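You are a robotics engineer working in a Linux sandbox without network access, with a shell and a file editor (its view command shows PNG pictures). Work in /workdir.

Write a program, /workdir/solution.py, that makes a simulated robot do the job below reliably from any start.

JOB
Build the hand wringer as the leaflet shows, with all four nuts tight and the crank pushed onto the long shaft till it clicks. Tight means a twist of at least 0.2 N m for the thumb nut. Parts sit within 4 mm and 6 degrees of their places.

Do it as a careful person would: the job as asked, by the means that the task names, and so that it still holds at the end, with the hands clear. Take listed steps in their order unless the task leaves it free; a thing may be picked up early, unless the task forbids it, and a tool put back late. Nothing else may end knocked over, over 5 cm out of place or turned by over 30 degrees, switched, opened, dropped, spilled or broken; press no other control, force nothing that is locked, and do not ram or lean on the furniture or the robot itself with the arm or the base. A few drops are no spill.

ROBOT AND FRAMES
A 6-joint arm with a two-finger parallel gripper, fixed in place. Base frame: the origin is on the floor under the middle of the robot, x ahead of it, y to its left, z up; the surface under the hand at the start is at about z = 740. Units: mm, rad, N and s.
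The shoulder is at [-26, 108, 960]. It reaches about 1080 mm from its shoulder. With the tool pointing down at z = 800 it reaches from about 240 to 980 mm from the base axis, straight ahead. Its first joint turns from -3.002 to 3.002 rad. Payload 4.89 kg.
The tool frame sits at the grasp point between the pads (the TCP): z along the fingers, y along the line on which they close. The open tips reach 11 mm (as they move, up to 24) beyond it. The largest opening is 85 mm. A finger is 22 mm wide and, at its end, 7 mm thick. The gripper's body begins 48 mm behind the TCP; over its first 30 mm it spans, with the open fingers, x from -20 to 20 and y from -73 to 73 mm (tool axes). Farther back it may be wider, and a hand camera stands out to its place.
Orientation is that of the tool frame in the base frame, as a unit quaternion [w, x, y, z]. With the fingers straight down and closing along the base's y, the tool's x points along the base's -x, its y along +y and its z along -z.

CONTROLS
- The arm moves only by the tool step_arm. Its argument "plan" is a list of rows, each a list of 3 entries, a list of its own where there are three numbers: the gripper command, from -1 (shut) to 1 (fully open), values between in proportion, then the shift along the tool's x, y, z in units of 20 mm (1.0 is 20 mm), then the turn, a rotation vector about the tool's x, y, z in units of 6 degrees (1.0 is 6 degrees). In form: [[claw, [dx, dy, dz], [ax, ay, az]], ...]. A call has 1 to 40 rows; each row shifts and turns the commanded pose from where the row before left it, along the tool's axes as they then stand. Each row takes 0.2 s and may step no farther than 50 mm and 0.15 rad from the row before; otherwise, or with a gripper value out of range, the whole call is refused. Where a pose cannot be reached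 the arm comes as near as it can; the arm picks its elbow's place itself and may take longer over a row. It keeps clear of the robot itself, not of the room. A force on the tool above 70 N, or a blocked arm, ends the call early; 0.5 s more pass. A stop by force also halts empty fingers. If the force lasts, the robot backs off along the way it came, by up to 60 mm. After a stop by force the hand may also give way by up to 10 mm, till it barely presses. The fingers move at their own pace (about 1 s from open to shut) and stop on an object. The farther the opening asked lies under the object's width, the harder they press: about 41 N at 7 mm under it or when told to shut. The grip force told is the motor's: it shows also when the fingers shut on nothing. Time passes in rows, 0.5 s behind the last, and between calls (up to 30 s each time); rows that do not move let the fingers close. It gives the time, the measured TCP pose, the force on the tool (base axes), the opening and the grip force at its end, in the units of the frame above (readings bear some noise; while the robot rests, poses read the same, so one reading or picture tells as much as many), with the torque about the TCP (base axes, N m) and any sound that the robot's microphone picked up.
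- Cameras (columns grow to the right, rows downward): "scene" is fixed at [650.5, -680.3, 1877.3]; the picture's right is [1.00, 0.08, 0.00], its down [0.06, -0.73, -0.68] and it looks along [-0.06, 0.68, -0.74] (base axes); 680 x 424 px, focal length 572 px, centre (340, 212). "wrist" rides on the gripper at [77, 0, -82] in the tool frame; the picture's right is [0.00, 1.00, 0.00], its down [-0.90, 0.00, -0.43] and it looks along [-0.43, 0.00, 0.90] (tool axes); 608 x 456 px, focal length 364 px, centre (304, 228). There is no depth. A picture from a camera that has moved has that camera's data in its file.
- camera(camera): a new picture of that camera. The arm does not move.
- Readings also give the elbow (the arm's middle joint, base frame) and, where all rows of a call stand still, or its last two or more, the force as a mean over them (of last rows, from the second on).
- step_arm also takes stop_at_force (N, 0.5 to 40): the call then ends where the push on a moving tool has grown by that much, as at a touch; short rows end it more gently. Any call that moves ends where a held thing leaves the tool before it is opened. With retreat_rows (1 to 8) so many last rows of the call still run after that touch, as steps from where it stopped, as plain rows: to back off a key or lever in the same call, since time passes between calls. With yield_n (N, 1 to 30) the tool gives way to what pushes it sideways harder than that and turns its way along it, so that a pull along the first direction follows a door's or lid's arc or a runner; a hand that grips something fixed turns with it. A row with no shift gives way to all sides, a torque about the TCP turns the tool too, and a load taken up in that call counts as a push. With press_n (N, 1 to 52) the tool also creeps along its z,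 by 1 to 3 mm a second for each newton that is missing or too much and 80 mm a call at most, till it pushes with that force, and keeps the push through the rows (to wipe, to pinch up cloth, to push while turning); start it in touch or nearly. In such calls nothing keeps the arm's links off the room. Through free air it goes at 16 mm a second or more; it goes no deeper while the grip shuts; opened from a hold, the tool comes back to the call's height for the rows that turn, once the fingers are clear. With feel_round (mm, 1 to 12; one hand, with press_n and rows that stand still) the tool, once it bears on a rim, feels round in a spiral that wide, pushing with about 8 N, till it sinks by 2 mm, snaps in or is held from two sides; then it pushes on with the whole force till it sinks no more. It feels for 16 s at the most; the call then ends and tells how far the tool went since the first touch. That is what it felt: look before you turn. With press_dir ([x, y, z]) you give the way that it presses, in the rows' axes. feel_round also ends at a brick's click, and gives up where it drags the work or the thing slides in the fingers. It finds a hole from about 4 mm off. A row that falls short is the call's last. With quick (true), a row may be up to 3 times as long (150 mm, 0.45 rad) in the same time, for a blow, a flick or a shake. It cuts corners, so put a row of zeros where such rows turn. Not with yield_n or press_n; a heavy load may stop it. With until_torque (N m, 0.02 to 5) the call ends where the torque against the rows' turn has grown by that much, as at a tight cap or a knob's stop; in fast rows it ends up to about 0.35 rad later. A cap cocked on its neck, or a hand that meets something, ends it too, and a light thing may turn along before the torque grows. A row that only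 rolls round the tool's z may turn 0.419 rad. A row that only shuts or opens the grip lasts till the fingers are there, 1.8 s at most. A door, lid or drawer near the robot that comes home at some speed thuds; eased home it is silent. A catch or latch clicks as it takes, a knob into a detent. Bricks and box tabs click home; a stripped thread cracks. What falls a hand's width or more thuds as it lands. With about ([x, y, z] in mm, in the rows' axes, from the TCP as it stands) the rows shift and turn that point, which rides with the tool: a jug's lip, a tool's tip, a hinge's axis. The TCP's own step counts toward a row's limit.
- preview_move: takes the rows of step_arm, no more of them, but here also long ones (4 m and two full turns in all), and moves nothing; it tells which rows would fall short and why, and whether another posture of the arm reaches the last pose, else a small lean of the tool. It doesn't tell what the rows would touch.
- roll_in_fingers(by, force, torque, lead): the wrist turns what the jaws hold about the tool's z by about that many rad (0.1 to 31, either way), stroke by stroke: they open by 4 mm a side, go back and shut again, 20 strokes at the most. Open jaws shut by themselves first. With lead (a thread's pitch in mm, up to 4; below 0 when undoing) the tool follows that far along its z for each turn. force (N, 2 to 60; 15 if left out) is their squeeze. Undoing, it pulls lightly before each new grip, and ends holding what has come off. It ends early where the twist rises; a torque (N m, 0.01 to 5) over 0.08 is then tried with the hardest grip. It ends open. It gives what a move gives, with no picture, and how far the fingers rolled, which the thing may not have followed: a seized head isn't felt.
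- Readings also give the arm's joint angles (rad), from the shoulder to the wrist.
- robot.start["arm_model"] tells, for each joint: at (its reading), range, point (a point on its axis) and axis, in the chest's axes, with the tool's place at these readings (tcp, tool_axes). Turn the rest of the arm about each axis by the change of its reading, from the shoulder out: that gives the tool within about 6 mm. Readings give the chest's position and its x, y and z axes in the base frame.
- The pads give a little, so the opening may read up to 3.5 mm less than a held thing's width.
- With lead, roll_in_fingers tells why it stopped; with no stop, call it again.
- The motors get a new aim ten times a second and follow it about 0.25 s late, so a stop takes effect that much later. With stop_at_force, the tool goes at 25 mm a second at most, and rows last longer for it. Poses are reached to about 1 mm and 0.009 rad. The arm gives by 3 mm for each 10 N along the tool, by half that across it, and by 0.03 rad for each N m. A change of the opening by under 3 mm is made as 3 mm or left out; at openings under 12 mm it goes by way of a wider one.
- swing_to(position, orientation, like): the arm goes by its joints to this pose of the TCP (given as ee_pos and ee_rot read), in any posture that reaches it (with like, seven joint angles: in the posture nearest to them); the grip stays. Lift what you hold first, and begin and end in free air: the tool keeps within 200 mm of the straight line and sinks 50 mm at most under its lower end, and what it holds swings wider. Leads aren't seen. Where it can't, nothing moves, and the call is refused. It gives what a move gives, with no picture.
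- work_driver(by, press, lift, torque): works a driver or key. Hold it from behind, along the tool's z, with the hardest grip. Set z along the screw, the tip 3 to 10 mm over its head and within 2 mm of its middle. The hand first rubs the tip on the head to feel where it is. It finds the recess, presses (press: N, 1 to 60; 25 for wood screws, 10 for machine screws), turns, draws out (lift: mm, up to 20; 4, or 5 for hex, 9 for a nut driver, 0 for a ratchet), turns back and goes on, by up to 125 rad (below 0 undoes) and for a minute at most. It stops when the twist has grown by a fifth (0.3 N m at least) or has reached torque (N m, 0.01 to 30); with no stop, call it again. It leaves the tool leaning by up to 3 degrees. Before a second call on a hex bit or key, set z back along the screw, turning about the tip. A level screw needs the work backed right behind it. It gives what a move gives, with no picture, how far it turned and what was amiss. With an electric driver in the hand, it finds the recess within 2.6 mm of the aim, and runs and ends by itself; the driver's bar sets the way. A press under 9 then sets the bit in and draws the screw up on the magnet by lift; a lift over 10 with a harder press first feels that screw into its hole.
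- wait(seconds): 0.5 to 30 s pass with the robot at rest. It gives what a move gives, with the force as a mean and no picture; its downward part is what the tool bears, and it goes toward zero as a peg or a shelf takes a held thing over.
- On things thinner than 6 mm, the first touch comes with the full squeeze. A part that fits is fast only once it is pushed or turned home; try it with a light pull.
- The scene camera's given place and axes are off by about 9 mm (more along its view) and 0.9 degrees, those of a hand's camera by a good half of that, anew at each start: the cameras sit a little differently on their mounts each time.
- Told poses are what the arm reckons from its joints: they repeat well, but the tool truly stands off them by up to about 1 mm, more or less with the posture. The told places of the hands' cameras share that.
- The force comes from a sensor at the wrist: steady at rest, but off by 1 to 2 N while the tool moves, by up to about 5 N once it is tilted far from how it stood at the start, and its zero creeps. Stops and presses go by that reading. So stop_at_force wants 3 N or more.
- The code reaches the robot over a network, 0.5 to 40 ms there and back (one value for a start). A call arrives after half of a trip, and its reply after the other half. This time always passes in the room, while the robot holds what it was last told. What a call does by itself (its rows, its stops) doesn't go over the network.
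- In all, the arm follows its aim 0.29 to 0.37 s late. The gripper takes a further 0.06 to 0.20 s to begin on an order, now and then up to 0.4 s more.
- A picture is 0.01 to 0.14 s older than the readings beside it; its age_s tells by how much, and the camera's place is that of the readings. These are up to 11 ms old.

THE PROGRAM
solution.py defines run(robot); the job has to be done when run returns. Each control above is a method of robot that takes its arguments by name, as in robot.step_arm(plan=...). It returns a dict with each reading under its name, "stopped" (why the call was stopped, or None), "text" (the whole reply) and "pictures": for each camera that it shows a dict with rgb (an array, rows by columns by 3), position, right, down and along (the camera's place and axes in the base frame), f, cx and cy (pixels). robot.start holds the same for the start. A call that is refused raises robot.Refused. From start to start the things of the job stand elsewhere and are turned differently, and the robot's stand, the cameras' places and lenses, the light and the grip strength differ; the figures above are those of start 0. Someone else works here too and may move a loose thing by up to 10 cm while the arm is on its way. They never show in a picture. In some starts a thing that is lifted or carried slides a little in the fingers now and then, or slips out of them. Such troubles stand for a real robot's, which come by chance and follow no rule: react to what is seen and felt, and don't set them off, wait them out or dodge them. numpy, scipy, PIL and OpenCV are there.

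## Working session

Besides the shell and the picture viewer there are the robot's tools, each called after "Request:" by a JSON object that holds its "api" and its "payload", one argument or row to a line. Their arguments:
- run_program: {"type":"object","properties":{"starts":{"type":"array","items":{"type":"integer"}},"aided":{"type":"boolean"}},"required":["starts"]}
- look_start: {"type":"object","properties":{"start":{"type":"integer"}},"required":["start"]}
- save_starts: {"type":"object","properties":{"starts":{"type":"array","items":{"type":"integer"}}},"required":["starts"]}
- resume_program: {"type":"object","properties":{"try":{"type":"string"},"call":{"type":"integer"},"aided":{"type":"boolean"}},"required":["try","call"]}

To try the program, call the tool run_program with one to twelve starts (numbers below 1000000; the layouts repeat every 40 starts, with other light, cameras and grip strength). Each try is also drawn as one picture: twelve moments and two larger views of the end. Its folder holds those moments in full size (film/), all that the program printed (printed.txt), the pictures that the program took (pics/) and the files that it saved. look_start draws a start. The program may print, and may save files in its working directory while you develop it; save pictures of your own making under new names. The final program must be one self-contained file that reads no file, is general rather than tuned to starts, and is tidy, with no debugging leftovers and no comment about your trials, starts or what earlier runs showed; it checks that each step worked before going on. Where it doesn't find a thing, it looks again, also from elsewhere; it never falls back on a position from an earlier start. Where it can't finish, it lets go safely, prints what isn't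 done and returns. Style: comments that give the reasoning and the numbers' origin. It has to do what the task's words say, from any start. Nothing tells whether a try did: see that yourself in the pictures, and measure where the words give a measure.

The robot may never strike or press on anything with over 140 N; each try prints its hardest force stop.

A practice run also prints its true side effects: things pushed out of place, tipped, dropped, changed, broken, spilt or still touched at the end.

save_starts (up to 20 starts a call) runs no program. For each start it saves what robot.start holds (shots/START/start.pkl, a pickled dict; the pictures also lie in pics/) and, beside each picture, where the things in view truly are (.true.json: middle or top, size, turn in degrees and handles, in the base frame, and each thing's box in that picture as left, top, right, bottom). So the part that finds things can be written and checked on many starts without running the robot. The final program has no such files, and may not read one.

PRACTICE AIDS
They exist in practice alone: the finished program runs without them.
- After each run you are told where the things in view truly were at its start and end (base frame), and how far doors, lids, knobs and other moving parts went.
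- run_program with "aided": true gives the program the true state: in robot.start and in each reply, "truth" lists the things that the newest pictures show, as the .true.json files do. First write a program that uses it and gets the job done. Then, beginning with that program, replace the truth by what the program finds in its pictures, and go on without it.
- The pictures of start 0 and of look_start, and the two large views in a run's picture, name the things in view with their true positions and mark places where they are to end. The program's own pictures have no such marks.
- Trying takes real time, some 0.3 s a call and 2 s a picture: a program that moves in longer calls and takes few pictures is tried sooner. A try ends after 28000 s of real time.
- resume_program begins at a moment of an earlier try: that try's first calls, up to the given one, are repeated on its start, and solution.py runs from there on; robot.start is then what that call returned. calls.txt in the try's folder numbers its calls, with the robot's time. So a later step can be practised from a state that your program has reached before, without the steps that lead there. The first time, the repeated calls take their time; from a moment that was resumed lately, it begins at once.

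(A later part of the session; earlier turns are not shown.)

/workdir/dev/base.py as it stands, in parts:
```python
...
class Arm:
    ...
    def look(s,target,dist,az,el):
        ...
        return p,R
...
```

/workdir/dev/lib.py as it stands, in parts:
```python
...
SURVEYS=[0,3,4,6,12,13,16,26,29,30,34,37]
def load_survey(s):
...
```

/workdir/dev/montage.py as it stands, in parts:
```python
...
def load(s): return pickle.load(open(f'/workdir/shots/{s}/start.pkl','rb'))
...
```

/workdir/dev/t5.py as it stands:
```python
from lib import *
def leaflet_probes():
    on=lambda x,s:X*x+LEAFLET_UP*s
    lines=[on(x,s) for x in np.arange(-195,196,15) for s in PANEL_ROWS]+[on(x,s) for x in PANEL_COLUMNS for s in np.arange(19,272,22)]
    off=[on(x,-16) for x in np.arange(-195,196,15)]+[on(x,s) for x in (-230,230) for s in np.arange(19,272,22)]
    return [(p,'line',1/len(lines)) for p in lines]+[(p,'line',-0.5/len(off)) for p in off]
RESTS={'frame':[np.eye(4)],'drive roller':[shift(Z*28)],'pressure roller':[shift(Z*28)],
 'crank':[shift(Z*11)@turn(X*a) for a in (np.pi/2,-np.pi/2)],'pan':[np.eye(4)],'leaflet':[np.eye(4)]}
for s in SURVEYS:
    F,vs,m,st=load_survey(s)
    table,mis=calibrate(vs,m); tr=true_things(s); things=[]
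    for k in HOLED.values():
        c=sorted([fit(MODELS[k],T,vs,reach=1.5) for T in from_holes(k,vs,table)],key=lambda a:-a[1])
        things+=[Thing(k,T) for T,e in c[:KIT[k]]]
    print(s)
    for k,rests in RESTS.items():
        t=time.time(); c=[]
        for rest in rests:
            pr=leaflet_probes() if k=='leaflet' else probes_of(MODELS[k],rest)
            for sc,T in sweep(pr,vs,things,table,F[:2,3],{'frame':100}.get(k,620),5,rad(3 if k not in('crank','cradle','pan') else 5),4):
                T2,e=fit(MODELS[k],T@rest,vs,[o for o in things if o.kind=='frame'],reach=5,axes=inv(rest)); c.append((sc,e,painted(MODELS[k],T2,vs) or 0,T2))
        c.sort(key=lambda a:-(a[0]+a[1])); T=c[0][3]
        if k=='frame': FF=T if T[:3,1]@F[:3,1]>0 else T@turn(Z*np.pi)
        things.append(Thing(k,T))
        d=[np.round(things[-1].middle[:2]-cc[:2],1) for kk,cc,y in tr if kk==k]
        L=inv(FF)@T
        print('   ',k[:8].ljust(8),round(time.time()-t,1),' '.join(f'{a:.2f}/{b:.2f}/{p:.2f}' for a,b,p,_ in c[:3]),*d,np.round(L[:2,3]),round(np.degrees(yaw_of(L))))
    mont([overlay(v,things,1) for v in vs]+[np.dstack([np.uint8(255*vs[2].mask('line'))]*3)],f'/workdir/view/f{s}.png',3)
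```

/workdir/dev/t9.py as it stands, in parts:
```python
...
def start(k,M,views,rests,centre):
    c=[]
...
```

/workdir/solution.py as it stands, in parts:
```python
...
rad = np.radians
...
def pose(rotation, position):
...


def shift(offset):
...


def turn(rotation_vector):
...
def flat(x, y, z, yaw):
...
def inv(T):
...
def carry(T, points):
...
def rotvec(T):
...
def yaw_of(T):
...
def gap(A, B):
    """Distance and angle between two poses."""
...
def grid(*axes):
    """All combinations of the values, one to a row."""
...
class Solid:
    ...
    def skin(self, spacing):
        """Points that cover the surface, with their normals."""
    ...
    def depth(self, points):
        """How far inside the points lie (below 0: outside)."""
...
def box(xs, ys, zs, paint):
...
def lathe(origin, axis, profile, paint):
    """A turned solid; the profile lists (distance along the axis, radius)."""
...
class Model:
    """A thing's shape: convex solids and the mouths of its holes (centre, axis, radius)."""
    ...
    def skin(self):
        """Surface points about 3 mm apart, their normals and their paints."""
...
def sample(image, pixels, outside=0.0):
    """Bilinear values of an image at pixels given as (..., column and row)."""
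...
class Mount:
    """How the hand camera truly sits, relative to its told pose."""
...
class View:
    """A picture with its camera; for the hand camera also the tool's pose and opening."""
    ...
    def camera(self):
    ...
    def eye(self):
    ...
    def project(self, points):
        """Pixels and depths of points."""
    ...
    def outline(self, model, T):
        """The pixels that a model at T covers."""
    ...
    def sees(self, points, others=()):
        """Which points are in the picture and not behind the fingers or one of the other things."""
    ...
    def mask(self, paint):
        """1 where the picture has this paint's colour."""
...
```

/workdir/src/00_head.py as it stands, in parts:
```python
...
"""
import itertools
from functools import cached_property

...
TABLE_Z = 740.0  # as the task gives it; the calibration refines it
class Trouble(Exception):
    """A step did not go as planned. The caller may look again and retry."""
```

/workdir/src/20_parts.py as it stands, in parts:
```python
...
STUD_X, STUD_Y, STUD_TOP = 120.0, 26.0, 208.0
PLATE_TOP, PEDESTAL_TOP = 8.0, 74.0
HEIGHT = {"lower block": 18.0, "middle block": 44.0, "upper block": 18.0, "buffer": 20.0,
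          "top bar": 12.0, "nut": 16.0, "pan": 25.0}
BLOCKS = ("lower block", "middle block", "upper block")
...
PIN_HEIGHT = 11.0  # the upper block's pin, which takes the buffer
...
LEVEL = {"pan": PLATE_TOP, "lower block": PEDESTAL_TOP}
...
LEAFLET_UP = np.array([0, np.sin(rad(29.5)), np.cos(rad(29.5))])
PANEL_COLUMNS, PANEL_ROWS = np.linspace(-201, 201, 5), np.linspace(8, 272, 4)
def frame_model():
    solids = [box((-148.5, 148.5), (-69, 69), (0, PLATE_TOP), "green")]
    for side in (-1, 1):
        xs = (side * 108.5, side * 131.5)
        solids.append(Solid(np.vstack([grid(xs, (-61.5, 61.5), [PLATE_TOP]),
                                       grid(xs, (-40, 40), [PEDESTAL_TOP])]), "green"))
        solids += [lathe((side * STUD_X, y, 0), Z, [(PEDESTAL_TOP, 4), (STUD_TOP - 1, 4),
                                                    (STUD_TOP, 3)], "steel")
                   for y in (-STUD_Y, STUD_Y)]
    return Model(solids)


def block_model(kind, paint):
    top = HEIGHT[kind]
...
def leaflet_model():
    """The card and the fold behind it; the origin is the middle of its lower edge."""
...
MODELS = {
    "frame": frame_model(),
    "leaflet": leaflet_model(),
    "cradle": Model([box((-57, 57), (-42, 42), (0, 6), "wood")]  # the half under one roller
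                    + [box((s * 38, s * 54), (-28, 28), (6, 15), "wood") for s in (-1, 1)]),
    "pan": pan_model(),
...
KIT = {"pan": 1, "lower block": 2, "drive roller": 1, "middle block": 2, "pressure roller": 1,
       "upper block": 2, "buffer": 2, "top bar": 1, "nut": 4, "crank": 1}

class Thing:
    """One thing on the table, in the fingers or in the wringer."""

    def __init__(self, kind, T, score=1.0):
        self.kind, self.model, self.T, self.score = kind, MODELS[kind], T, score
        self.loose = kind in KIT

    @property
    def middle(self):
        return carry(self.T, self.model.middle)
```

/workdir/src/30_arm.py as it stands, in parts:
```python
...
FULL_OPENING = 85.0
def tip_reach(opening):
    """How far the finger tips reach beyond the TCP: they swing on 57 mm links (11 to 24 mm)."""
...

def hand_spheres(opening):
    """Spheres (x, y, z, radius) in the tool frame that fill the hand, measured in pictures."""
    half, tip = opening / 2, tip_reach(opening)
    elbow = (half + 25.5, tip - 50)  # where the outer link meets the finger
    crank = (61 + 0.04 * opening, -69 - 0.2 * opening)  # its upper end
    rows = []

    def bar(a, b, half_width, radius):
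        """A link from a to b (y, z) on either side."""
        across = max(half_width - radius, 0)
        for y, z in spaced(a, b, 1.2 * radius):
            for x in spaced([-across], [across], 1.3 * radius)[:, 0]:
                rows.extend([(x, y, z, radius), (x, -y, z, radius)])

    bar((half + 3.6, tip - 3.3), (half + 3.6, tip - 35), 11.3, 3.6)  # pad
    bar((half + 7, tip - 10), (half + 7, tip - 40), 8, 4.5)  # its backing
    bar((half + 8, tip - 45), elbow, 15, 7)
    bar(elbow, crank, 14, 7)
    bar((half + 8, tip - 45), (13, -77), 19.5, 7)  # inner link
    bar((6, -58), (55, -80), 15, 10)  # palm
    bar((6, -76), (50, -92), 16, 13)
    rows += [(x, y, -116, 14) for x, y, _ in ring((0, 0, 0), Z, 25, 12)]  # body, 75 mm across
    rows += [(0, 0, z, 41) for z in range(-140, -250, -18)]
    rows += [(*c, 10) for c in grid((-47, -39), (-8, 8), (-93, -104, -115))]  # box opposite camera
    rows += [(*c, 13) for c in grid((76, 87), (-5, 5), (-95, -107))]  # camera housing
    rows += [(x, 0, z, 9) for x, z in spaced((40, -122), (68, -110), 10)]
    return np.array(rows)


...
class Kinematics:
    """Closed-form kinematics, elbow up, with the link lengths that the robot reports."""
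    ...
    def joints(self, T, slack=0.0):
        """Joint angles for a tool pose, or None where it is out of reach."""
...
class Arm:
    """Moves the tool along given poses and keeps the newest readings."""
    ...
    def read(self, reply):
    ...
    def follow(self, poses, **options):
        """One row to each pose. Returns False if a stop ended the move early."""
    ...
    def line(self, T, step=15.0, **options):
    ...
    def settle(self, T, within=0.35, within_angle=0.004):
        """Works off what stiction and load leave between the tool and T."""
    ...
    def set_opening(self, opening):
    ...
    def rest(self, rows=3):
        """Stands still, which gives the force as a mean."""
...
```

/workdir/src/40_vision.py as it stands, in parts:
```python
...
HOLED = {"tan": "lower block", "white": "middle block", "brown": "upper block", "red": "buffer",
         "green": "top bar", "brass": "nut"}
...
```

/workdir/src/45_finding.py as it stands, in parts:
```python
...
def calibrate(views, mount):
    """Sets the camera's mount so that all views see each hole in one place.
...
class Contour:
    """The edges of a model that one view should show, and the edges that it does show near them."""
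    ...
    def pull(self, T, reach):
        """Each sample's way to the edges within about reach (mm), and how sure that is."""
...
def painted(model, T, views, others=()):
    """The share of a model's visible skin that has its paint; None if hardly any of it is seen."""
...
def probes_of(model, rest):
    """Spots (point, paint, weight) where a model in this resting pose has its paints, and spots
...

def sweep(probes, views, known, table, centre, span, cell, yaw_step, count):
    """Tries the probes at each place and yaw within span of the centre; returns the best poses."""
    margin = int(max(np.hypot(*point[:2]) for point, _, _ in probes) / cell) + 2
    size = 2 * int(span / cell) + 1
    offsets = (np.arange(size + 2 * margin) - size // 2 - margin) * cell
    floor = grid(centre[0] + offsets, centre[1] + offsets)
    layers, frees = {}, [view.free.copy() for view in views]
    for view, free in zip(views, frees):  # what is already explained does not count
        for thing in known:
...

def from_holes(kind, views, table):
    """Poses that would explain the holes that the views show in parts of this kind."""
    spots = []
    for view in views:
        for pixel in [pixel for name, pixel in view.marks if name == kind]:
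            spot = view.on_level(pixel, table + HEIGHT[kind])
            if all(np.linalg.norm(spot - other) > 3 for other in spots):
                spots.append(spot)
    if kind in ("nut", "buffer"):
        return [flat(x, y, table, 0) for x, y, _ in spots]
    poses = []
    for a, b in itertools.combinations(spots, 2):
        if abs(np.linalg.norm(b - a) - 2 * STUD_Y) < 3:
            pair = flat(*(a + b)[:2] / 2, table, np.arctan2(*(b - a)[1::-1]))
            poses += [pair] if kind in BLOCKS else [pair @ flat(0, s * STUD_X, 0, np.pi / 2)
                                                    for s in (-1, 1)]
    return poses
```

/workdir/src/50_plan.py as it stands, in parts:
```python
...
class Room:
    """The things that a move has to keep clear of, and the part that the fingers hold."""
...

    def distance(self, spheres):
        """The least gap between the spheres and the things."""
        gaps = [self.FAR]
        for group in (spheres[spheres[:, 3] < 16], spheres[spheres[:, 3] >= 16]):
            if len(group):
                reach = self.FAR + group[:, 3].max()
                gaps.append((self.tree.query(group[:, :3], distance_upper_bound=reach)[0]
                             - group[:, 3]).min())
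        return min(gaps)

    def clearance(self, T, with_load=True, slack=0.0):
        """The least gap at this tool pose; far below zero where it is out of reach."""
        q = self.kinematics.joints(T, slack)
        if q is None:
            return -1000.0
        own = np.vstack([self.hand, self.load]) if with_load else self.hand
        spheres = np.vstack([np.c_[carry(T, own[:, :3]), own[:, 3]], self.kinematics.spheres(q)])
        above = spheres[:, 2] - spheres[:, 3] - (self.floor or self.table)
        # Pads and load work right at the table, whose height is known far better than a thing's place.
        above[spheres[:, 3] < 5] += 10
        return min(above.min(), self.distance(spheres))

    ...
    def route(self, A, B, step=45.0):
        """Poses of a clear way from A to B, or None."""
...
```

View /workdir/view/o.png

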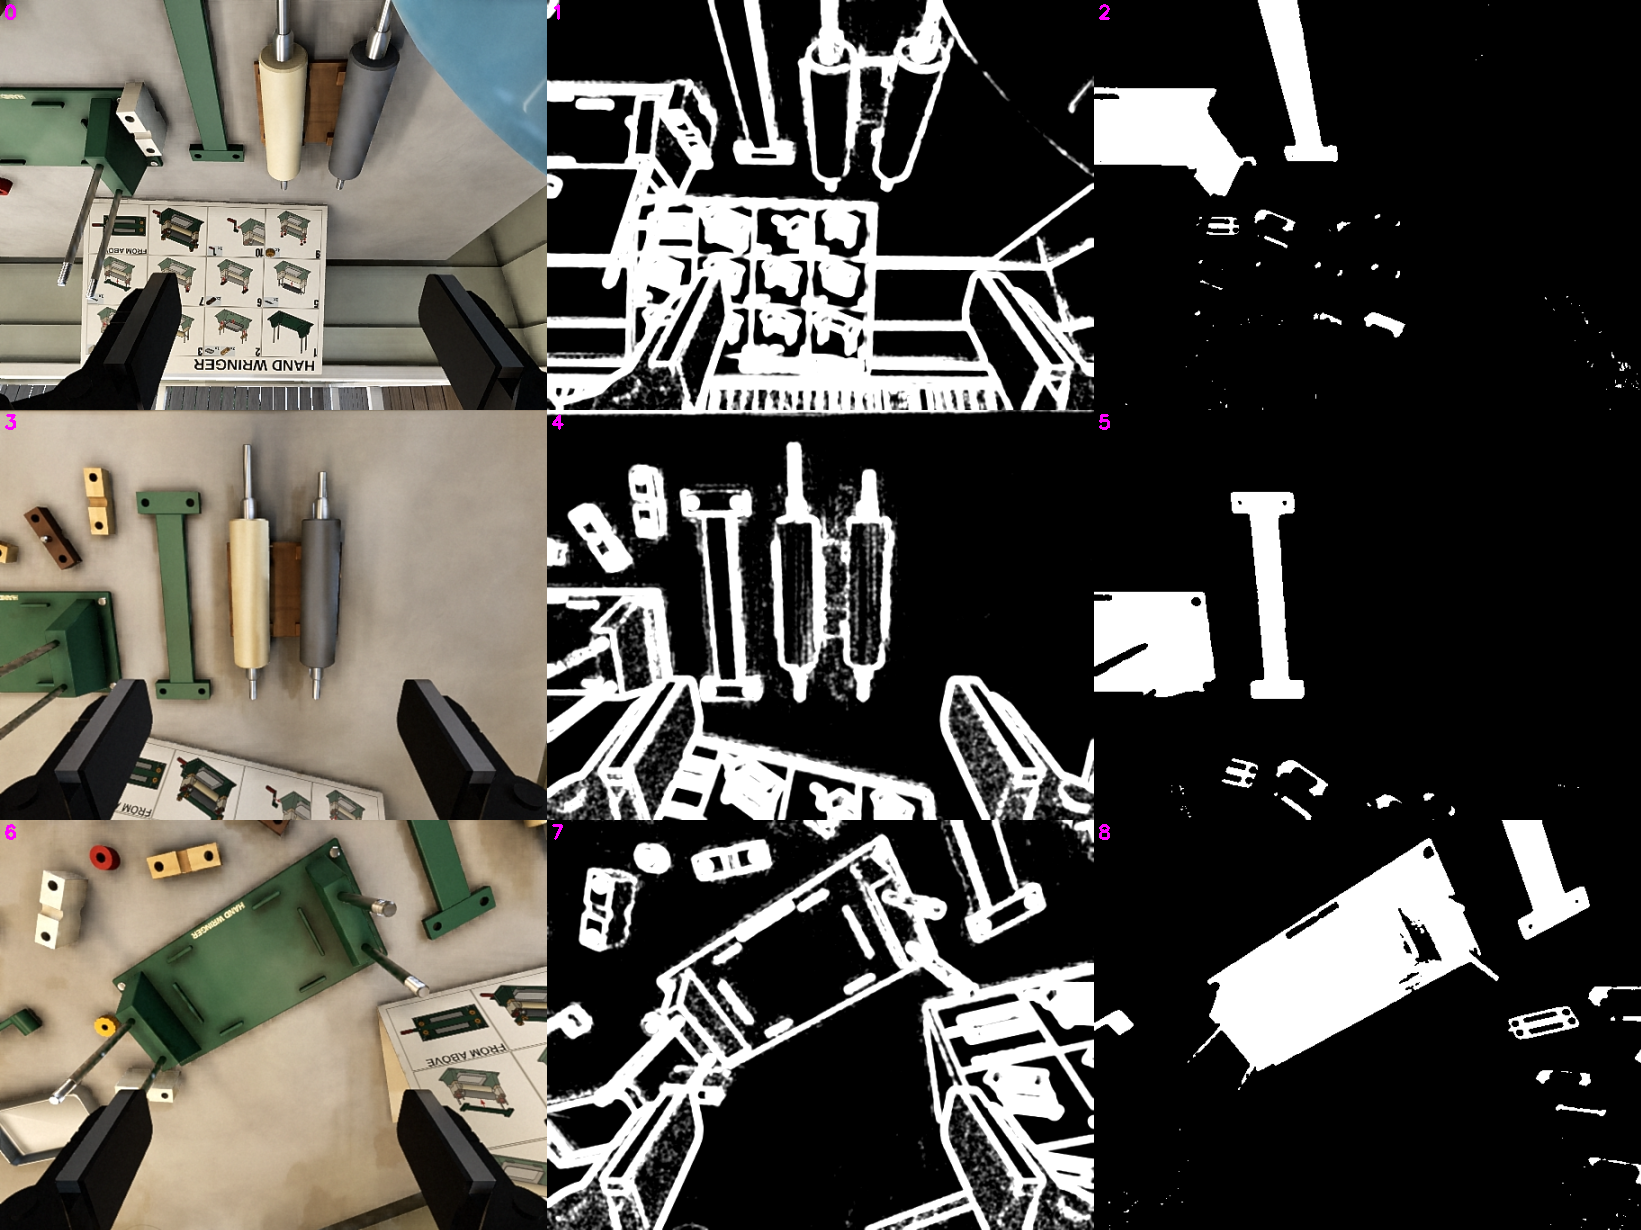

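```bash
cd /workdir && python - <<'EOF'
def rep(a,b):
    global s
    assert a in s,a
    s=s.replace(a,b)
s=open('src/45_finding.py').read()
i=s.index("def sweep("); j=s.index("def from_holes")
s=s[:i]+'''def leaflet_probes():
    """The frames of the leaflet's panels, and the calm just outside the card."""
    along, up = np.arange(-195, 196, 15), np.arange(19, 272, 22)
    lines = np.vstack([grid(along, PANEL_ROWS), grid(PANEL_COLUMNS, up)])
    calm = np.vstack([grid(along, [-16]), grid((-230, 230), up)])
    return [(X * x + LEAFLET_UP * slant, "line", weight / len(spots))
            for spots, weight in ((lines, 1), (calm, -0.5)) for x, slant in spots]


def sweep(probes, views, known, area, yaws, count, cell=5.0):
    """Tries the probes at each place and yaw in an area; returns the best poses with their scores.

    The area is a pose on the table with half the length and half the width of a rectangle.
    """
    origin, spans = area[0], (np.array(area[1:]) / cell).astype(int)
    margin = int(max(np.hypot(*point[:2]) for point, _, _ in probes) / cell) + 2
    xs, ys = (np.arange(-span - margin, span + margin + 1) * cell for span in spans)
    floor = carry(origin, grid(xs, ys, [0]))
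    layers, frees = {}, [view.free.copy() for view in views]
    for view, free in zip(views, frees):  # what is already explained does not count
        for thing in known:
            free[cv2.dilate(np.uint8(view.outline(thing.model, thing.T)), np.ones((5, 5))) > 0] = 0

    def layer(paint, height):
        """How much of the paint the views show at this height, as a map."""
        key = paint, round(height / 6) * 6
        if key not in layers:
            total, seen = 0, 0.3
            for view, free in zip(views, frees):
                pixels = view.project(floor + Z * key[1])[0]
                counts = sample(free, pixels)
                total, seen = total + counts * sample(view.mask(paint), pixels), seen + counts
            layers[key] = (total / seen).reshape(len(xs), len(ys))
        return layers[key]

    length, width = 2 * spans + 1
    scores = np.zeros((len(yaws), length, width), np.float32)
    for score, yaw in zip(scores, yaws):
        rotation = turn(Z * yaw)[:2, :2]
        for point, paint, weight in probes:
            i, j = np.round(rotation @ point[:2] / cell).astype(int) + margin
            score += np.float32(weight) * layer(paint, point[2])[i:i + length, j:j + width]
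    best = []
    for _ in range(count):
        k, i, j = np.unravel_index(scores.argmax(), scores.shape)
        best.append((origin @ flat(xs[i + margin], ys[j + margin], 0, yaws[k]), scores[k, i, j]))
        near, alike = int(30 / cell), np.cos(yaws - yaws[k]) > np.cos(rad(25))
        scores[alike, max(i - near, 0):i + near + 1, max(j - near, 0):j + near + 1] = -1
    return best


'''+s[j:]
open('src/45_finding.py','w').write(s)

s=open('src/20_parts.py').read()
rep('''                   for y in (-STUD_Y, STUD_Y)]
    return Model(solids)''','''                   for y in (-STUD_Y, STUD_Y)]
        ribs = (PLATE_TOP, PLATE_TOP + 5)  # they fence the pan in
        solids.append(box((side * 83, side * 87), (-25, 25), ribs, "green"))
        solids += [box((side * 33, side * 57), (y - 2, y + 2), ribs, "green") for y in (-54.5, 54.5)]
    return Model(solids)''')
rep('''    "leaflet": leaflet_model(),
''','''    "stud tip": Model([lathe((0, 0, 0), Z, [(-30, 4), (-1, 4), (0, 3)], "steel")]),
    "leaflet": leaflet_model(),
''')
rep('''

class Thing:
''','''
# How the parts that show no holes lie on the table: the rollers in a cradle, the crank on a side.
RESTS = {"drive roller": [shift(Z * 28)], "pressure roller": [shift(Z * 28)], "pan": [np.eye(4)],
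         "crank": [shift(Z * 10.8) @ turn(X * angle) for angle in (np.pi / 2, -np.pi / 2)]}


class Thing:
''')
rep('''    def __init__(self, kind, T, score=1.0):
        self.kind, self.model, self.T, self.score = kind, MODELS[kind], T, score
''','''    def __init__(self, kind, T):
        self.kind, self.model, self.T = kind, MODELS[kind], T
''')
rep('''        return carry(self.T, self.model.middle)''','''        return carry(self.T, self.model.middle)

    def overlaps(self, other):
        """Whether the two would have to be more than 2 mm inside each other."""
        if np.linalg.norm(self.middle - other.middle) > self.model.size + other.model.size:
            return False
        for a, b in ((self, other), (other, self)):
            points = carry(inv(b.T) @ a.T, np.vstack([a.model.skin[0][::3], a.model.middle]))
            if any(np.any(solid.depth(points) > 2) for solid in b.model.solids):
                return True
        return self.kind == other.kind and np.linalg.norm(self.middle - other.middle) < 15''')
open('src/20_parts.py','w').write(s)

s=open('src/00_head.py').read()
rep("import itertools\nfrom functools import cached_property","import copy\nimport itertools\nfrom functools import cached_property, lru_cache")
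open('src/00_head.py','w').write(s)

s=open('src/30_arm.py').read()
rep("def hand_spheres(opening):","@lru_cache(maxsize=None)\ndef hand_spheres(opening):")
open('src/30_arm.py','w').write(s)

s=open('src/50_plan.py').read()
i=s.index("    def __init__"); j=s.index("    def distance")
s=s[:i]+'''    def __init__(self, kinematics, things, table, floor=None):
        """floor: a height to keep the whole hand above."""
        self.kinematics, self.table, self.floor = kinematics, table, floor
        skins = [carry(thing.T, thing.model.skin[0]) for thing in things]
        self.tree = cKDTree(np.vstack(skins + [np.zeros((1, 3))]), balanced_tree=False)
        self.hand = hand_spheres(FULL_OPENING)

    def using(self, opening, load=None, in_hand=None):
        """The same room for a hand with this opening, and with a model at a pose in the tool frame."""
        room = copy.copy(self)
        room.hand = hand_spheres(round(opening))
        if load is not None:
            points = carry(in_hand, load.skin[0])
            points = points[np.unique(np.round(points / 6), axis=0, return_index=True)[1]]
            room.hand = np.vstack([room.hand, np.c_[points, np.full(len(points), 1.0)]])
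        return room

'''+s[j:]
rep("def clearance(self, T, with_load=True, slack=0.0):","def clearance(self, T, slack=0.0):")
rep('''        own = np.vstack([self.hand, self.load]) if with_load else self.hand
        spheres = np.vstack([np.c_[carry(T, own[:, :3]), own[:, 3]], self.kinematics.spheres(q)])
''','''        spheres = np.vstack([np.c_[carry(T, self.hand[:, :3]), self.hand[:, 3]],
                             self.kinematics.spheres(q)])
''')
open('src/50_plan.py','w').write(s)
EOF
cat > src/60_bench.py <<'EOF'
# --------------------------------------------------------------------------------------------
# The bench: what is where, and the looking that keeps this true
# --------------------------------------------------------------------------------------------

# Where the survey looks, in the frame's axes: x, y and the heading of the view (0: to the back).
# Different headings turn the camera about, which is what shows the error of its mount.
SURVEY = [(0, -60, 0), (-330, -60, 0), (-180, -120, -75), (-220, 230, 0), (40, 60, -130),
          (330, -120, 0), (330, 130, 0), (250, -40, 80)]
SECOND_SURVEY = [(-450, -150, 40), (-100, -250, 0), (200, -260, 0), (520, -150, 0), (500, 120, 40),
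                 (150, 230, 30), (-60, 150, 60), (-350, 120, -40), (0, 0, 90)]
FOUND = 0.55  # share of edges: true fits have 0.6 to 0.85, false ones stay under 0.55
ALL_ROUND = np.arange(0, 2 * np.pi, rad(4))


def upright(T):
    """The base frame's axes at the origin of a pose, as a pose in that one's frame."""
    return pose(T[:3, :3].T, (0, 0, 0))


class Bench:
    def __init__(self, robot):
        self.robot, self.arm, self.mount = robot, Arm(robot), Mount()
        self.table, self.things, self.frame = TABLE_Z, [], None
        self.held, self.in_hand = None, None  # the thing in the fingers, its pose in the tool frame
        self.floor = TABLE_Z + 290  # above the leaflet, the tallest thing, until all is located
        self.first_view = View(robot.start["pictures"]["wrist"], self.mount, self.arm.T,
                               self.arm.width)
        self.lens = inv(self.arm.T) @ self.first_view.told

    def others(self, *things):
        return [thing for thing in self.things if thing not in things]

    def loose(self, kind):
        return [thing for thing in self.things if thing.loose and thing.kind == kind]

    def missing(self):
        """The kinds of which a part is not accounted for."""
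        return [kind for kind, count in KIT.items()
                if sum(thing.kind == kind for thing in self.things) < count]

    def room(self, *without):
        return Room(self.arm.kinematics, self.others(self.held, *without), self.table, self.floor)

    def go(self, T):
        """Moves to a pose on a clear way."""
        arm = self.arm
        room = self.room().using(max(arm.width, arm.opening), self.held and self.held.model,
                                 self.in_hand)
        way = room.route(arm.aim, T, step=32.0 if self.held else 45.0)
        if way is None:
            raise Trouble("there is no clear way")
        if not arm.follow(way + [T, T]):
            raise Trouble(f"a move ended early ({arm.stopped or 'out of reach'})")

    def picture(self):
        picture = self.robot.camera(camera="wrist")["pictures"]["wrist"]
        if self.held:
            self.held.T = self.arm.T @ self.in_hand
        return View(picture, self.mount, self.arm.T, self.arm.width)

    def look_at(self, target, heading, distance=430):
        """A picture of a spot, as near to this heading and as steep as the reach allows."""
        room = self.room().using(self.arm.opening)
        choices = itertools.product((0, 20, -20, 40, -40, 70, -70, 100, -100), (75, 65, 55, 45),
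                                    (0, 40, 90))
        for aside, steep, back in sorted(choices, key=lambda c: abs(c[0]) / 20 - c[1] / 10 + c[2] / 50):
            bearing = turn(Z * (heading + rad(aside)))[:3, :3]
            along, right = bearing @ (np.cos(rad(steep)), 0, -np.sin(rad(steep))), bearing[:, 1]
            T = pose(np.c_[right, np.cross(along, right), along],
                     target - along * (distance + back)) @ inv(self.lens)
            if room.clearance(T) > (0 if self.floor else 20):
                try:
                    self.go(T)
                    return [self.picture()]
                except Trouble:
                    continue
        return []

    def look_round(self, F, spots):
        return [view for x, y, heading in spots
                for view in self.look_at(carry(F, (x, y, 0)), yaw_of(F) + rad(90 + heading))]

    def facing_robot(self, F):
        """The frame is the same from both sides but for its label, which faces the worker."""
        return F if F[:3, 1] @ (F[:3, 3] - self.arm.kinematics.base) > 0 else F @ turn(Z * np.pi)

    def survey(self):
        """Calibrates the camera and locates everything."""
        # The scene camera is good to some 25 mm: enough to tell where to look.
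        scene, frame = View(self.robot.start["pictures"]["scene"]), MODELS["frame"]
        probes = probes_of(frame, np.eye(4))
        F = self.facing_robot(sweep(probes, [scene], [], (flat(550, 0, TABLE_Z, 0), 450, 900),
                                    ALL_ROUND[:45], 1, cell=8.0)[0][0])
        self.arm.opening = FULL_OPENING
        views = [self.first_view]
        for spots in (SURVEY, SECOND_SURVEY):
            views += self.look_round(F, spots)
            self.table, misfit = calibrate(views, self.mount)
            if misfit < 1 and self.take_stock(views, flat(*F[:2, 3], self.table, yaw_of(F))):
                break
        if self.frame is None or not any(thing.kind == "leaflet" for thing in self.things):
            raise Trouble("the frame or the leaflet is not found")
        self.floor = None
        # The table is convex, so all that lies between the things is table.
        self.table_top = ConvexHull(np.vstack([carry(thing.T, thing.model.corners)[:, :2]
                                               for thing in self.things if thing.kind != "leaflet"]))

    def take_stock(self, views, F):
        """Lists all things afresh from the survey's views. Returns whether none is missing."""
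        self.things, self.frame = [], None
        for kind in HOLED.values():  # first, since the green bar would mislead the frame's search
            self.adopt(kind, from_holes(kind, views, self.table), views)
        poses = sweep(probes_of(MODELS["frame"], np.eye(4)), views, self.things, (F, 120, 120),
                      rad(np.arange(-20, 21, 2)), 3)
        if not self.adopt("frame", [T for T, _ in poses], views, reach=5):
            return False
        self.frame = self.things[-1]
        self.search(views, self.work_area())
        self.things += [Thing("cradle", flat(*roller.T[:2, 3], self.table, yaw_of(roller.T)))
                        for kind in ROLLERS for roller in self.loose(kind)]
        poses = sweep(leaflet_probes(), views, self.things,
                      (self.frame.T @ shift((-50, 240, 0)), 550, 170), rad(np.arange(-45, 46, 2)), 5)
        return self.adopt("leaflet", [T for T, _ in poses], views, reach=6) and not self.missing()

    def work_area(self):
        """All of the table that the arm can reach."""
        return self.frame.T @ shift((50, -20, 0)), 640, 360

    def adopt(self, kind, poses, views, reach=2.0):
        """Fits a kind's model from each pose and lists the best fits that are good enough."""
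        model, tall = MODELS[kind], [thing for thing in self.things if not thing.loose]
        fits = [fit(model, T, views, tall, reach, axes=upright(T)) for T in poses]
        count = len(self.things)
        for T, score in sorted(fits, key=lambda found: -found[1]):
            thing = Thing(kind, T)
            if score < FOUND or sum(other.kind == kind for other in self.things) >= KIT.get(kind, 1):
                break
            paint = painted(model, T, views, tall)
            if (paint is None or paint > 0.4) and not any(
                    thing.overlaps(other) for other in self.others(self.held) if other.kind != "cradle"):
                self.things.append(thing)
        return len(self.things) > count

    def search(self, views, area):
        """Looks for the missing parts in an area of the views."""
        for kind in self.missing():
            if kind in HOLED.values():
                self.adopt(kind, from_holes(kind, views, self.table), views)
        for kind in sorted(self.missing(), key=lambda kind: kind == "pan"):  # it has only its lines
            poses = [T @ rest for rest in RESTS.get(kind, [np.eye(4)])
                     for T, score in sweep(probes_of(MODELS[kind], rest), views, self.things, area,
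                                           ALL_ROUND, 5) if score > 0.25]
            self.adopt(kind, poses, views, reach=5)

    def review(self, views):
        """Checks the loose things that the views show: refines them, or strikes them off."""
        for thing in [thing for thing in self.others(self.held) if thing.loose]:
            others, points = self.others(thing), carry(thing.T, thing.model.skin[0][::7])
            if max(view.sees(points, others).mean() for view in views) > 0.45:
                T, score = fit(thing.model, thing.T, views, others, 2.0, axes=upright(thing.T))
                paint = painted(thing.model, T, views, others)
                if score > FOUND - 0.1 and (paint is None or paint > 0.3):
                    thing.T = T
                else:
                    self.things.remove(thing)

    def find_again(self, spot):
        """Looks for the missing parts around a spot, then from other sides, then everywhere."""
        self.arm.opening = FULL_OPENING
        spot = np.r_[spot[:2], self.table]
        outwards = np.arctan2(*(spot - self.arm.kinematics.base)[1::-1])
        views = []
        for headings in ((0,), (75, -75)):
            for heading in headings:
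                views += self.look_at(spot, outwards + rad(heading), 380)
            if views:
                self.review(views)
                self.search(views, (shift(spot), 220, 220))
                if not self.missing():
                    return
        for spots in (SURVEY, SECOND_SURVEY):
            views += self.look_round(self.frame.T, spots)
            self.review(views)
            self.search(views, self.work_area())
            if not self.missing():
                return
EOF
cat > src/70_holds.py <<'EOF'
# --------------------------------------------------------------------------------------------
# Ways to hold the parts, and their places
# --------------------------------------------------------------------------------------------

PINCH = 6.0  # the pads bear on a part about this far behind their tips
HALF_TURN = turn(Z * np.pi)
LEANS = rad([0, 15, -15, 28, -28, 40, -40, 50, -50])  # leaning outwards gains up to 170 mm of reach


class Hold:
    """The tool's pose in a part's frame, for a grip at a spot with the pads closing along across."""

    def __init__(self, spot, across, width, lean=0.0, ground=0.0, cost=0.0, spare=16.0, down=-Z):
        """ground: what lies under the pads, as a height against down. spare: extra opening."""
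        rotation = np.c_[np.cross(across, down), across, down] @ turn(Y * lean)[:3, :3]
        # The lowest corner of the 22 mm wide pads stays 2.5 mm off the ground.
        lowest = -down @ spot - PINCH * np.cos(lean) - 11 * abs(np.sin(lean))
        spot = spot - down * max(ground + 2.5 - lowest, 0)
        self.T = pose(rotation, spot - rotation[:, 2] * (tip_reach(width) - PINCH))
        self.width, self.opening = width, min(width + spare, FULL_OPENING)
        self.lean, self.across, self.cost = lean, across, cost + abs(lean)


def holds_for(thing):
    """Yields (the part's pose, a hold on it); a round part is turned to suit the hold."""
    kind, T = thing.kind, thing.T
    for lean in LEANS:
        if kind in ("nut", "buffer"):
            width = 25.5 if kind == "nut" else 22.0
            for spare, cost in ((16, 0), (8, 0.15)):
                hold = Hold(Z * 10, Y, width, lean, cost=cost, spare=spare)
                for yaw in np.arange(0, 2 * np.pi, rad(15)):
                    yield T @ turn(Z * yaw), hold
        for side in (1, -1):
            if kind in BLOCKS:
                # The high grip passes over the frame's plate where a block lies close to it.
                for z, cost in ((max(HEIGHT[kind] - 16, 10.5), 0), (HEIGHT[kind] - 1, 0.25)):
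                    for spare, tight in ((16, 0), (7, 0.1)):
                        yield T, Hold(Z * z, side * Y, 20, lean, cost=cost + tight, spare=spare)
                    yield T, Hold(Z * z, side * X, 72, lean, cost=cost + 0.2)
            elif kind in ROLLERS:
                # Off the middle towards the camera's end, so that the camera sees that end.
                for roll in rad([0, 12, -12]):
                    yield T @ turn(X * roll), Hold(-side * 14 * X - 6 * Z, side * Y, 44, lean, -22,
                                                   abs(roll), spare=14)
            elif kind == "top bar":
                for along, cost in ((32, 0), (0, 0.3)):
                    yield T, Hold(-side * along * X + 8.5 * Z, side * Y, 30.5, lean, cost=cost)
            elif kind == "pan":
                for across, wall, cost in ((Y, 48.4, 0), (X, 78.4, 0.2)):
                    for which in (1, -1):
                        yield T, Hold(which * wall * across + 14 * Z, side * across, 2.0, lean,
                                      3.5, cost, spare=20)


class Place:
    """Where a part belongs, in the frame's axes."""

    def __init__(self, name, kind, x=0.0, y=0.0):
        self.name, self.kind, self.thing = name, kind, None
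        self.T = flat(x, y, LEVEL[kind], np.pi / 2 if kind in BLOCKS else 0)
        # entry: how far above its seat the part first meets the wringer; above: where the
        # way down begins, clear of the studs but for the pan, which goes in between them.
        on_studs = STUD_TOP - LEVEL[kind]
        self.entry = {"pan": 5, "buffer": PIN_HEIGHT, **dict.fromkeys(ROLLERS, 5)}.get(kind, on_studs)
        self.above = 75 if kind == "pan" else on_studs + (22 if kind in ROLLERS else 16)

    def poses(self, F):
        """All the poses in the base frame that come to the same."""
        steps = {"drive roller": 1, "nut": 12}.get(self.kind, 2)
        first = turn(Z * np.pi / 2) if self.kind == "buffer" else np.eye(4)  # pads between the studs
        return [F @ self.T @ first @ turn(Z * 2 * np.pi * i / steps) for i in range(steps)]

    def suits(self, hold):
        """Only an upright hand fits between the studs, and only it can turn a nut."""
        if self.kind in BLOCKS + ("buffer", "nut"):
            return hold.lean == 0 and abs(hold.across[1]) == 1
        return True


def leaflet_order():
    """Steps 2 to 9 of the leaflet (1 is the frame, 10 the crank)."""
    def pair(kind):
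        return [Place(f"{name} {kind}", kind, x) for name, x in (("left", -STUD_X), ("right", STUD_X))]

    # The nuts go on crosswise, so that the bar comes down level.
    nuts = [Place(f"{row} {side} nut", "nut", x * STUD_X, y * STUD_Y) for row, side, x, y in (
        ("back", "left", -1, 1), ("front", "right", 1, -1), ("back", "right", 1, 1),
        ("front", "left", -1, -1))]
    return [Place("drip pan", "pan"), *pair("lower block"), Place("drive roller", "drive roller"),
            *pair("middle block"), Place("pressure roller", "pressure roller"), *pair("upper block"),
            *pair("buffer"), Place("top bar", "top bar"), *nuts]
EOF
cat > src/80_build.py <<'EOF'
# --------------------------------------------------------------------------------------------
# Building
# --------------------------------------------------------------------------------------------

STAND_OFF = 75.0  # from this far back the camera sees a whole block past the fingers
STUD_ROOM = 78.0  # the studs pass beside the fingers up to here behind the TCP
# A part slides along the pads and turns between them, but hardly any other way (tool axes).
IN_FINGERS = (4, 0.5, 4, 0.01, 0.1, 0.01)


def up(T, height):
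    return shift(Z * height) @ T


def back(T, distance):
    return T @ shift(-Z * distance)


class Builder(Bench):

    # ---- choosing a hold ----

    def can_take(self, room, T, hold):
        """Whether the hand gets to this grip on a part at T, and away with the part."""
        grip = T @ hold.T
        if self.arm.kinematics.joints(grip) is None:
            return False
        opened, shut = room.using(hold.opening), room.using(hold.width)
        return (all(opened.clearance(back(grip, d)) > 1.5 + d / 12 for d in (0, 15, 35, STAND_OFF))
                and all(shut.clearance(up(grip, d)) > 1.5 for d in (0, 15, 35)))

    def lowest(self, place, tool):
        """How far above its seat a part has to be let go, since the studs would meet the hand."""
        if place.kind not in BLOCKS:
            return 0.0
        return max(self.table + STUD_TOP - STUD_ROOM - tool[2, 3], 0.0)

    def goal_for(self, room, place, hold):
        """The pose of the place that the hand best reaches with this hold, or None."""
        if not place.suits(hold):
            return None
        kinematics, room, goals = self.arm.kinematics, room.using(hold.width + 8), []
        for goal in place.poses(self.frame.T):
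            tool = goal @ hold.T
            heights = np.linspace(self.lowest(place, tool), place.above, 5)
            # The blocks' guide is the studs themselves; the hand passes them by a millimetre or two.
            need = -2 if place.kind in BLOCKS else 2.5
            if (all(room.clearance(up(tool, h)) > need for h in heights)
                    and room.clearance(up(tool, place.above)) > 5):
                goals.append((abs(kinematics.joints(tool)[5]), len(goals), goal))
        return min(goals)[2] if goals else None

    def direct(self, room, options, place):
        """The first option (thing, its pose, hold) that also puts the part in its place."""
        goals = {}
        for thing, T, hold in options:
            if hold not in goals:
                goals[hold] = self.goal_for(room(thing), place, hold)
            if goals[hold] is not None and self.can_take(room(thing), T, hold):
                return thing, T, hold, goals[hold]
        return None

    def options(self, things):
        """All holds on these things: upright ones first, and those that turn the wrist least."""
        kinematics, options = self.arm.kinematics, []
        for thing in things:
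            for T, hold in holds_for(thing):
                q = kinematics.joints(T @ hold.T)
                if q is not None:
                    options.append((hold.cost + 0.03 * abs(q[5]), len(options), (thing, T, hold)))
        return [option for _, _, option in sorted(options)]

    def plan(self, place):
        """(thing, its pose, hold, goal, whether the goal is the place). A part that lies too far
        off or too cramped for the hold that its place needs is first moved to a free spot."""
        room = lru_cache(maxsize=None)(self.room)
        options = self.options(self.loose(place.kind))
        found = self.direct(room, options, place)
        if found:
            return (*found, True)
        takeable = (option for option in options if self.can_take(room(option[0]), *option[1:]))
        for thing, T, hold in itertools.islice(takeable, 12):
            for spot in self.free_spots(room(thing), thing, T):
                tool = spot @ hold.T
                if (self.arm.kinematics.joints(tool) is not None
                        and self.can_take(room(thing), spot, hold)
                        and self.direct(lambda _: room(thing),
                                        self.options([Thing(thing.kind, spot)])[:30], place)):
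                    return thing, T, hold, spot, False
        raise Trouble(f"no hold on the {place.kind} is in reach")

    def free_spots(self, room, thing, T):
        """Poses of a thing on the table with room all round, the best within reach first."""
        spots = carry(self.frame.T, grid(np.arange(-450, 550, 20), np.arange(-320, 240, 20), [0]))
        size, edges = thing.model.size, self.table_top.equations
        inside = -(spots[:, :2] @ edges[:, :2].T + edges[:, 2]).max(1)
        spare = room.tree.query(spots + Z * 10)[0] - size
        out = np.linalg.norm((spots - self.arm.kinematics.base)[:, :2], axis=1)
        cost = abs(out - 620) / 10 - np.minimum(spare, 50)
        good = [i for i in np.argsort(cost) if inside[i] > 0.6 * size and spare[i] > 5]
        resting = shift((*-thing.middle[:2], -self.table)) @ T
        return [flat(*spots[i], yaw) @ resting for i in good[:40:2]
                for yaw in np.arange(0, 2 * np.pi, rad(30))]

    # ---- taking a part ----

    def fetch(self, place):
        """Takes a part for this place; returns the pose it is to get there."""
        for _ in range(6):
            if not self.loose(place.kind):
                raise Trouble(f"the {place.kind} is not found")
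            thing, T, hold, goal, final = self.plan(place)
            if self.take(thing, T, hold):
                if final:
                    return goal
                self.set_down(goal)
        raise Trouble(f"the {place.kind} could not be taken")

    def take(self, thing, T, hold):
        """Grips and lifts a thing. Returns False, with nothing touched, if the plan is outdated."""
        arm, thing.T = self.arm, T
        arm.opening = hold.opening
        self.go(back(T @ hold.T, STAND_OFF))
        self.review([self.picture()])
        if self.missing():
            self.find_again(T[:3, 3])
            return False
        if not self.can_take(self.room(thing), thing.T, hold) and gap(T, thing.T)[0] > 1:
            return False
        grip = thing.T @ hold.T
        arm.line(back(grip, 30))
        arm.settle(back(grip, 30))
        if not arm.line(grip, step=4, stop_at_force=8):
            arm.line(back(arm.T, STAND_OFF))
            raise Trouble(f"the fingers met something on the way to the {thing.kind}")
        arm.settle(grip)
        arm.set_opening(max(hold.width - 9, 0))
        arm.rest()
        if not hold.width - 5 < arm.width < hold.width + 2.5:
            arm.set_opening(hold.opening)
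            arm.line(back(grip, STAND_OFF))
            raise Trouble(f"the fingers did not close on the {thing.kind}")
        self.held, self.hold, self.in_hand = thing, hold, inv(arm.T) @ thing.T
        if not arm.line(up(grip, 35), step=7):
            raise Trouble(f"the {thing.kind} did not come up ({arm.stopped})")
        return True

    def measure(self, view):
        """Finds how the held part sits in the fingers."""
        held = self.held
        T, score = fit(held.model, held.T, [view], (), 3.0, IN_FINGERS, inv(self.in_hand))
        if score < 0.4:
            raise Trouble(f"the {held.kind} is not seen in the fingers")
        held.T, self.in_hand = T, inv(view.tool) @ T

    def let_go(self, spare=10):
        self.arm.set_opening(min(self.hold.width + spare, FULL_OPENING))
        self.arm.rest(2)
        self.held, self.in_hand = None, None

    def set_down(self, spot):
        """Puts the held part on the table."""
        arm, thing = self.arm, self.held
        self.go(up(spot @ inv(self.in_hand), 35))
        self.measure(self.picture())
        tool = spot @ inv(self.in_hand)
        arm.line(up(tool, 6), step=8)
        arm.line(up(tool, -2), step=1, stop_at_force=4)
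        thing.T = spot
        self.let_go(self.hold.opening - self.hold.width)
        arm.line(back(arm.aim, 45))

    # ---- putting it in ----

    def sight(self, place, goal):
        """Looks at the held part and its place in one picture, so that the arm's and the camera's
        errors cancel. Returns the tool's pose with the part seated."""
        tool = up(goal @ inv(self.in_hand), place.above)
        if place.kind == "pan" or place.kind in ROLLERS:  # ribs and grooves take up a millimetre
            self.go(tool)
            self.measure(self.picture())
            return goal @ inv(self.in_hand)
        # The tool stands aside along its x, which brings the nearest stud or pin into view.
        F = self.frame.T
        if place.kind == "buffer":
            marks = [min((thing for thing in self.things if thing.kind == "upper block"),
                         key=lambda thing: gap(thing.T, goal)[0])]
            nearest = 0
        else:
            tips = [Thing("stud tip", F @ shift(p))
                    for p in grid((-STUD_X, STUD_X), (-STUD_Y, STUD_Y), [STUD_TOP])]
            holes = carry(goal, [centre for centre, _, _ in self.held.model.holes])
            tips = [tip for tip in tips if np.linalg.norm((holes - tip.T[:3, 3])[:, :2], axis=1).min() < 3]
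            along = [carry(inv(tool), tip.T[:3, 3])[0] for tip in tips]
            nearest = max(along)
            marks = [tip for tip, x in zip(tips, along) if x > nearest - 5]
        wanted = {"top bar": 50, "buffer": 30, "nut": 35}.get(place.kind, 58)
        room = self.room().using(self.arm.width, self.held.model, self.in_hand)
        stands = [tool @ shift((nearest - wanted, 0, 0)), tool @ shift((0, 24, 0)),
                  tool @ shift((0, -24, 0))]
        self.go(next((T for T in stands if room.clearance(T) > 6), tool))
        view = self.picture()
        self.measure(view)
        offsets = []
        for mark in marks:
            hiding = [self.held] + ([self.frame] if place.kind == "buffer" else [])
            T, score = fit(mark.model, mark.T, [view], hiding, 1.5, (2, 2, 0, 0, 0, 0))
            print("   mark", np.round(T[:3, 3] - mark.T[:3, 3], 2), round(score, 2))
            if score > 0.45:
                offsets.append(T[:3, 3] - mark.T[:3, 3])
        return shift(np.mean(offsets, 0) if offsets else np.zeros(3)) @ goal @ inv(self.in_hand)

    def enter(self, place, seated):
        """Starts the held part on its studs, pin or grooves. Returns whether it went on."""
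        arm, entry = self.arm, place.entry
        arm.line(up(seated, place.above), step=10)
        if not arm.line(up(seated, entry + 3.5), step=5, stop_at_force=8):
            return False
        arm.settle(up(seated, entry + 3.5))
        return arm.line(up(seated, entry - 4), step=1, stop_at_force=6)

    def insert(self, place, goal):
        arm, thing = self.arm, self.held
        for _ in range(3):
            seated = self.sight(place, goal)
            if self.enter(place, seated):
                break
            print("   blocked at", np.round(carry(inv(seated), arm.T[:3, 3]), 1), arm.force, arm.text)
            arm.line(up(arm.T, 5), step=2)
            arm.line(up(seated, place.above))
        else:
            raise Trouble(f"the {place.name} does not go on")
        lowest = self.lowest(place, seated)
        if place.entry - 4 > lowest + 3:
            arm.line(up(seated, lowest + 3), step=5, stop_at_force=12)
        if not arm.stopped:
            arm.line(up(seated, lowest or -2.5), step=1, stop_at_force=8)
        print("   down to", np.round(arm.T[:3, 3] - seated[:3, 3], 1), round(lowest), arm.force, arm.stopped)
        thing.T, thing.loose, place.thing = goal, False, thing
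        self.let_go()
        arm.line(up(seated, place.above + 10), step=12)
EOF
cat > dev/run_dev.py <<'EOF'
import pickle,time,os
LOG=open('log.txt','w')
def log(*a):
    print(*a,file=LOG,flush=True)
np.set_printoptions(precision=2,suppress=True,linewidth=170)
class Spy:
    def __init__(s,r): s.r=r; s.start=r.start; s.Refused=r.Refused; s.n=0; s.pics=0
    def __getattr__(s,name):
        f=getattr(s.r,name)
        def g(**k):
            o=f(**k); s.n+=1
            if name=='camera': s.pics+=1; log(f'#{s.n} camera {s.pics}'); return o
            kk={a:b for a,b in k.items() if a!='plan'}
            log(f'#{s.n} {name}',len(k.get('plan',[])),kk,np.round(o['ee_pos'],1),'F',np.round(o.get('mean force') or o['contact_force'],1),'M',np.round(o['torque'],2),'w',o['grip_width'],o['finger_force'],o['stopped'] or '',
                '| '+o['text'].replace('\n',' ')[:700] if o['stopped'] or name!='step_arm' or 'sound' in o['text'] or 'hear' in o['text'] else '')
            return o
        return g
_print=print
def print(*a,**k):
    if 'file' in k: return _print(*a,**k)
    log(*a)
def overlay(view,things,sc=1.5):
    im=cv2.resize(view.rgb,None,fx=sc,fy=sc,interpolation=cv2.INTER_CUBIC)
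    for model,T,others in things:
        c=Contour(model,T,view,others,0.3)
        if len(c.place):
            for p,q in zip(c.pixels,c.pull(T,0.25)[1]):
                cv2.circle(im,tuple(np.round(((p+0.5)*sc-0.5)*16).astype(int)),12,(0,255,255) if q>0.4 else (255,0,255),-1,cv2.LINE_AA,4)
    return im
_fit=fit; _picture=Bench.picture; SHOT={}; FITS={}
def fit(model,T,views,others=(),*a,**k):
    T2,sc=_fit(model,T,views,others,*a,**k)
    if len(views)==1 and id(views[0]) in SHOT:
        n=SHOT[id(views[0])]; name=[kk for kk,m in MODELS.items() if m is model]
        FITS.setdefault(n,[]).append((model,T2,[copy.copy(o) for o in others]))
        log('      fit',n,name,round(sc,2),'d',np.round(views[0].tool[:3,:3].T@(T2[:3,3]-T[:3,3]),2),np.round(np.degrees(views[0].tool[:3,:3].T@rotvec(T2@inv(T))),2))
        cv2.imwrite(f'fit{n:03d}.jpg',overlay(views[0],FITS[n])[...,::-1])
    return T2,sc
KEEP=[]
def picture(self):
    v=_picture(self); SHOT[id(v)]=self.robot.pics; KEEP.append(v)
    pickle.dump(dict(rgb=v.rgb,told=v.told,tool=v.tool,opening=v.opening,focal=v.focal,centre=v.centre,error=v.mount.error),open(f'v{self.robot.pics:03d}.pkl','wb'))
    return v
Bench.picture=picture
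def save_state(b,places,name):
    th=[(t.kind,t.T,t.loose) for t in b.things]
    pickle.dump(dict(n=b.robot.n,things=th,error=b.mount.error,table=b.table,hull=b.table_top.points,lens=b.lens,K=b.arm.kinematics.__dict__,aim=b.arm.aim,opening=b.arm.opening,
       places=[b.things.index(p.thing) if p.thing in b.things else None for p in places]),open(name,'wb'))
    log('STATE',name,'after call',b.robot.n)
def load_state(robot,path):
    d=pickle.load(open(path,'rb')); b=Builder.__new__(Builder); b.robot=robot
    a=Arm.__new__(Arm); a.robot=robot; a.kinematics=Kinematics.__new__(Kinematics); a.kinematics.__dict__.update(d['K']); a.read(robot.start); a.aim=d['aim']; a.opening=d['opening']; b.arm=a
    b.mount=Mount(); b.mount.error=d['error']; b.table=d['table']; b.table_top=ConvexHull(d['hull']); b.lens=d['lens']; b.floor=None; b.held=b.in_hand=None
    b.things=[]
    for k,T,l in d['things']:
        t=Thing(k,T); t.loose=l; b.things.append(t)
    b.frame=[t for t in b.things if t.kind=='frame'][0]; places=leaflet_order()
    for p,i in zip(places,d['places']): p.thing=None if i is None else b.things[i]
    robot.n=d['n']; return b,places
EOF
cat > dev/exp1.py <<'EOF'
def run(robot):
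    robot=Spy(robot); b=Builder(robot); b.survey(); places=leaflet_order()
    for t in b.things: log(t.kind,np.round((inv(b.frame.T)@t.T)[:3,3],1),round(np.degrees(yaw_of(inv(b.frame.T)@t.T))))
    log(b.frame.T,b.table,b.mount.error[:3,3])
    for i,p in enumerate(places[:12]):
        save_state(b,places,f'state{i}.pkl')
        log('=====',p.name); goal=b.fetch(p); b.insert(p,goal)
    save_state(b,places,'state12.pkl')
    b.look_at(carry(b.frame.T,(0,0,100)),yaw_of(b.frame.T)+np.pi/2,330)
EOF
cat > build.sh <<'EOF'
#!/bin/bash
cd /workdir; python - "$@" <<'PY'
import glob,sys
parts=[open(f).read().strip('\n') for f in sorted(glob.glob('src/*.py'))+sys.argv[1:]]
open('solution.py','w').write('\n\n\n'.join(parts)+'\n')
PY
python -m py_compile solution.py && wc -l solution.py
EOF
chmod +x build.sh; ./build.sh dev/run_dev.py dev/exp1.py
cd dev && cat > t11.py <<'EOF'
from lib import *
class R: pass
for s in SURVEYS:
    F,vs,m,st=load_survey(s); r=R(); r.start=st
    b=Builder(r); b.mount=m; t=time.time()
    scene=View(st['pictures']['scene'])
    F2=b.facing_robot(sweep(probes_of(MODELS['frame'],np.eye(4)),[scene],[],(flat(550,0,TABLE_Z,0),450,900),ALL_ROUND[:45],1,cell=8.0)[0][0])
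    b.table,mis=calibrate(vs,m); ok=b.take_stock(vs,F2@shift(Z*(b.table-740)))
    L=[inv(b.frame.T)@x.T for x in b.things if x.kind=='leaflet']
    print(s,ok,b.missing(),np.round(gap(F2,b.frame.T),2),[(np.round(l[:2,3]),round(np.degrees(yaw_of(l)))) for l in L],[x.T[2,1].round() for x in b.loose('crank')],round(time.time()-t,1))
    b.floor=None; b.table_top=ConvexHull(np.vstack([carry(x.T,x.model.corners)[:,:2] for x in b.things if x.kind!='leaflet']))
    pickle.dump(([(x.kind,x.T) for x in b.things],b.table),open(f'stock{s}.pkl','wb'))
    out=[]
    for p in leaflet_order():
        t=time.time()
        try:
            th,T,h,g,fin=b.plan(p); o=f'{p.kind[:3]} {np.degrees(h.lean):.0f}'+('x' if abs(h.across[0]) else '')
            if not fin:
                th.T=g; th,T,h,g,fin=b.plan(p); o+=f'>{np.degrees(h.lean):.0f}{"" if fin else "!!"}'
            th.T=g; th.loose=False; out.append(o+(f'({time.time()-t:.0f}s)' if time.time()-t>2 else ''))
        except Trouble as e: out.append(f'{p.kind[:3]} FAIL')
    print('    ',' | '.join(out))
EOF
time python t11.py
```

```text
1686 solution.py
Still running in the background as job /tmp/bash_jobs.1000/0c8d2efbc678 (pid 2811).
```

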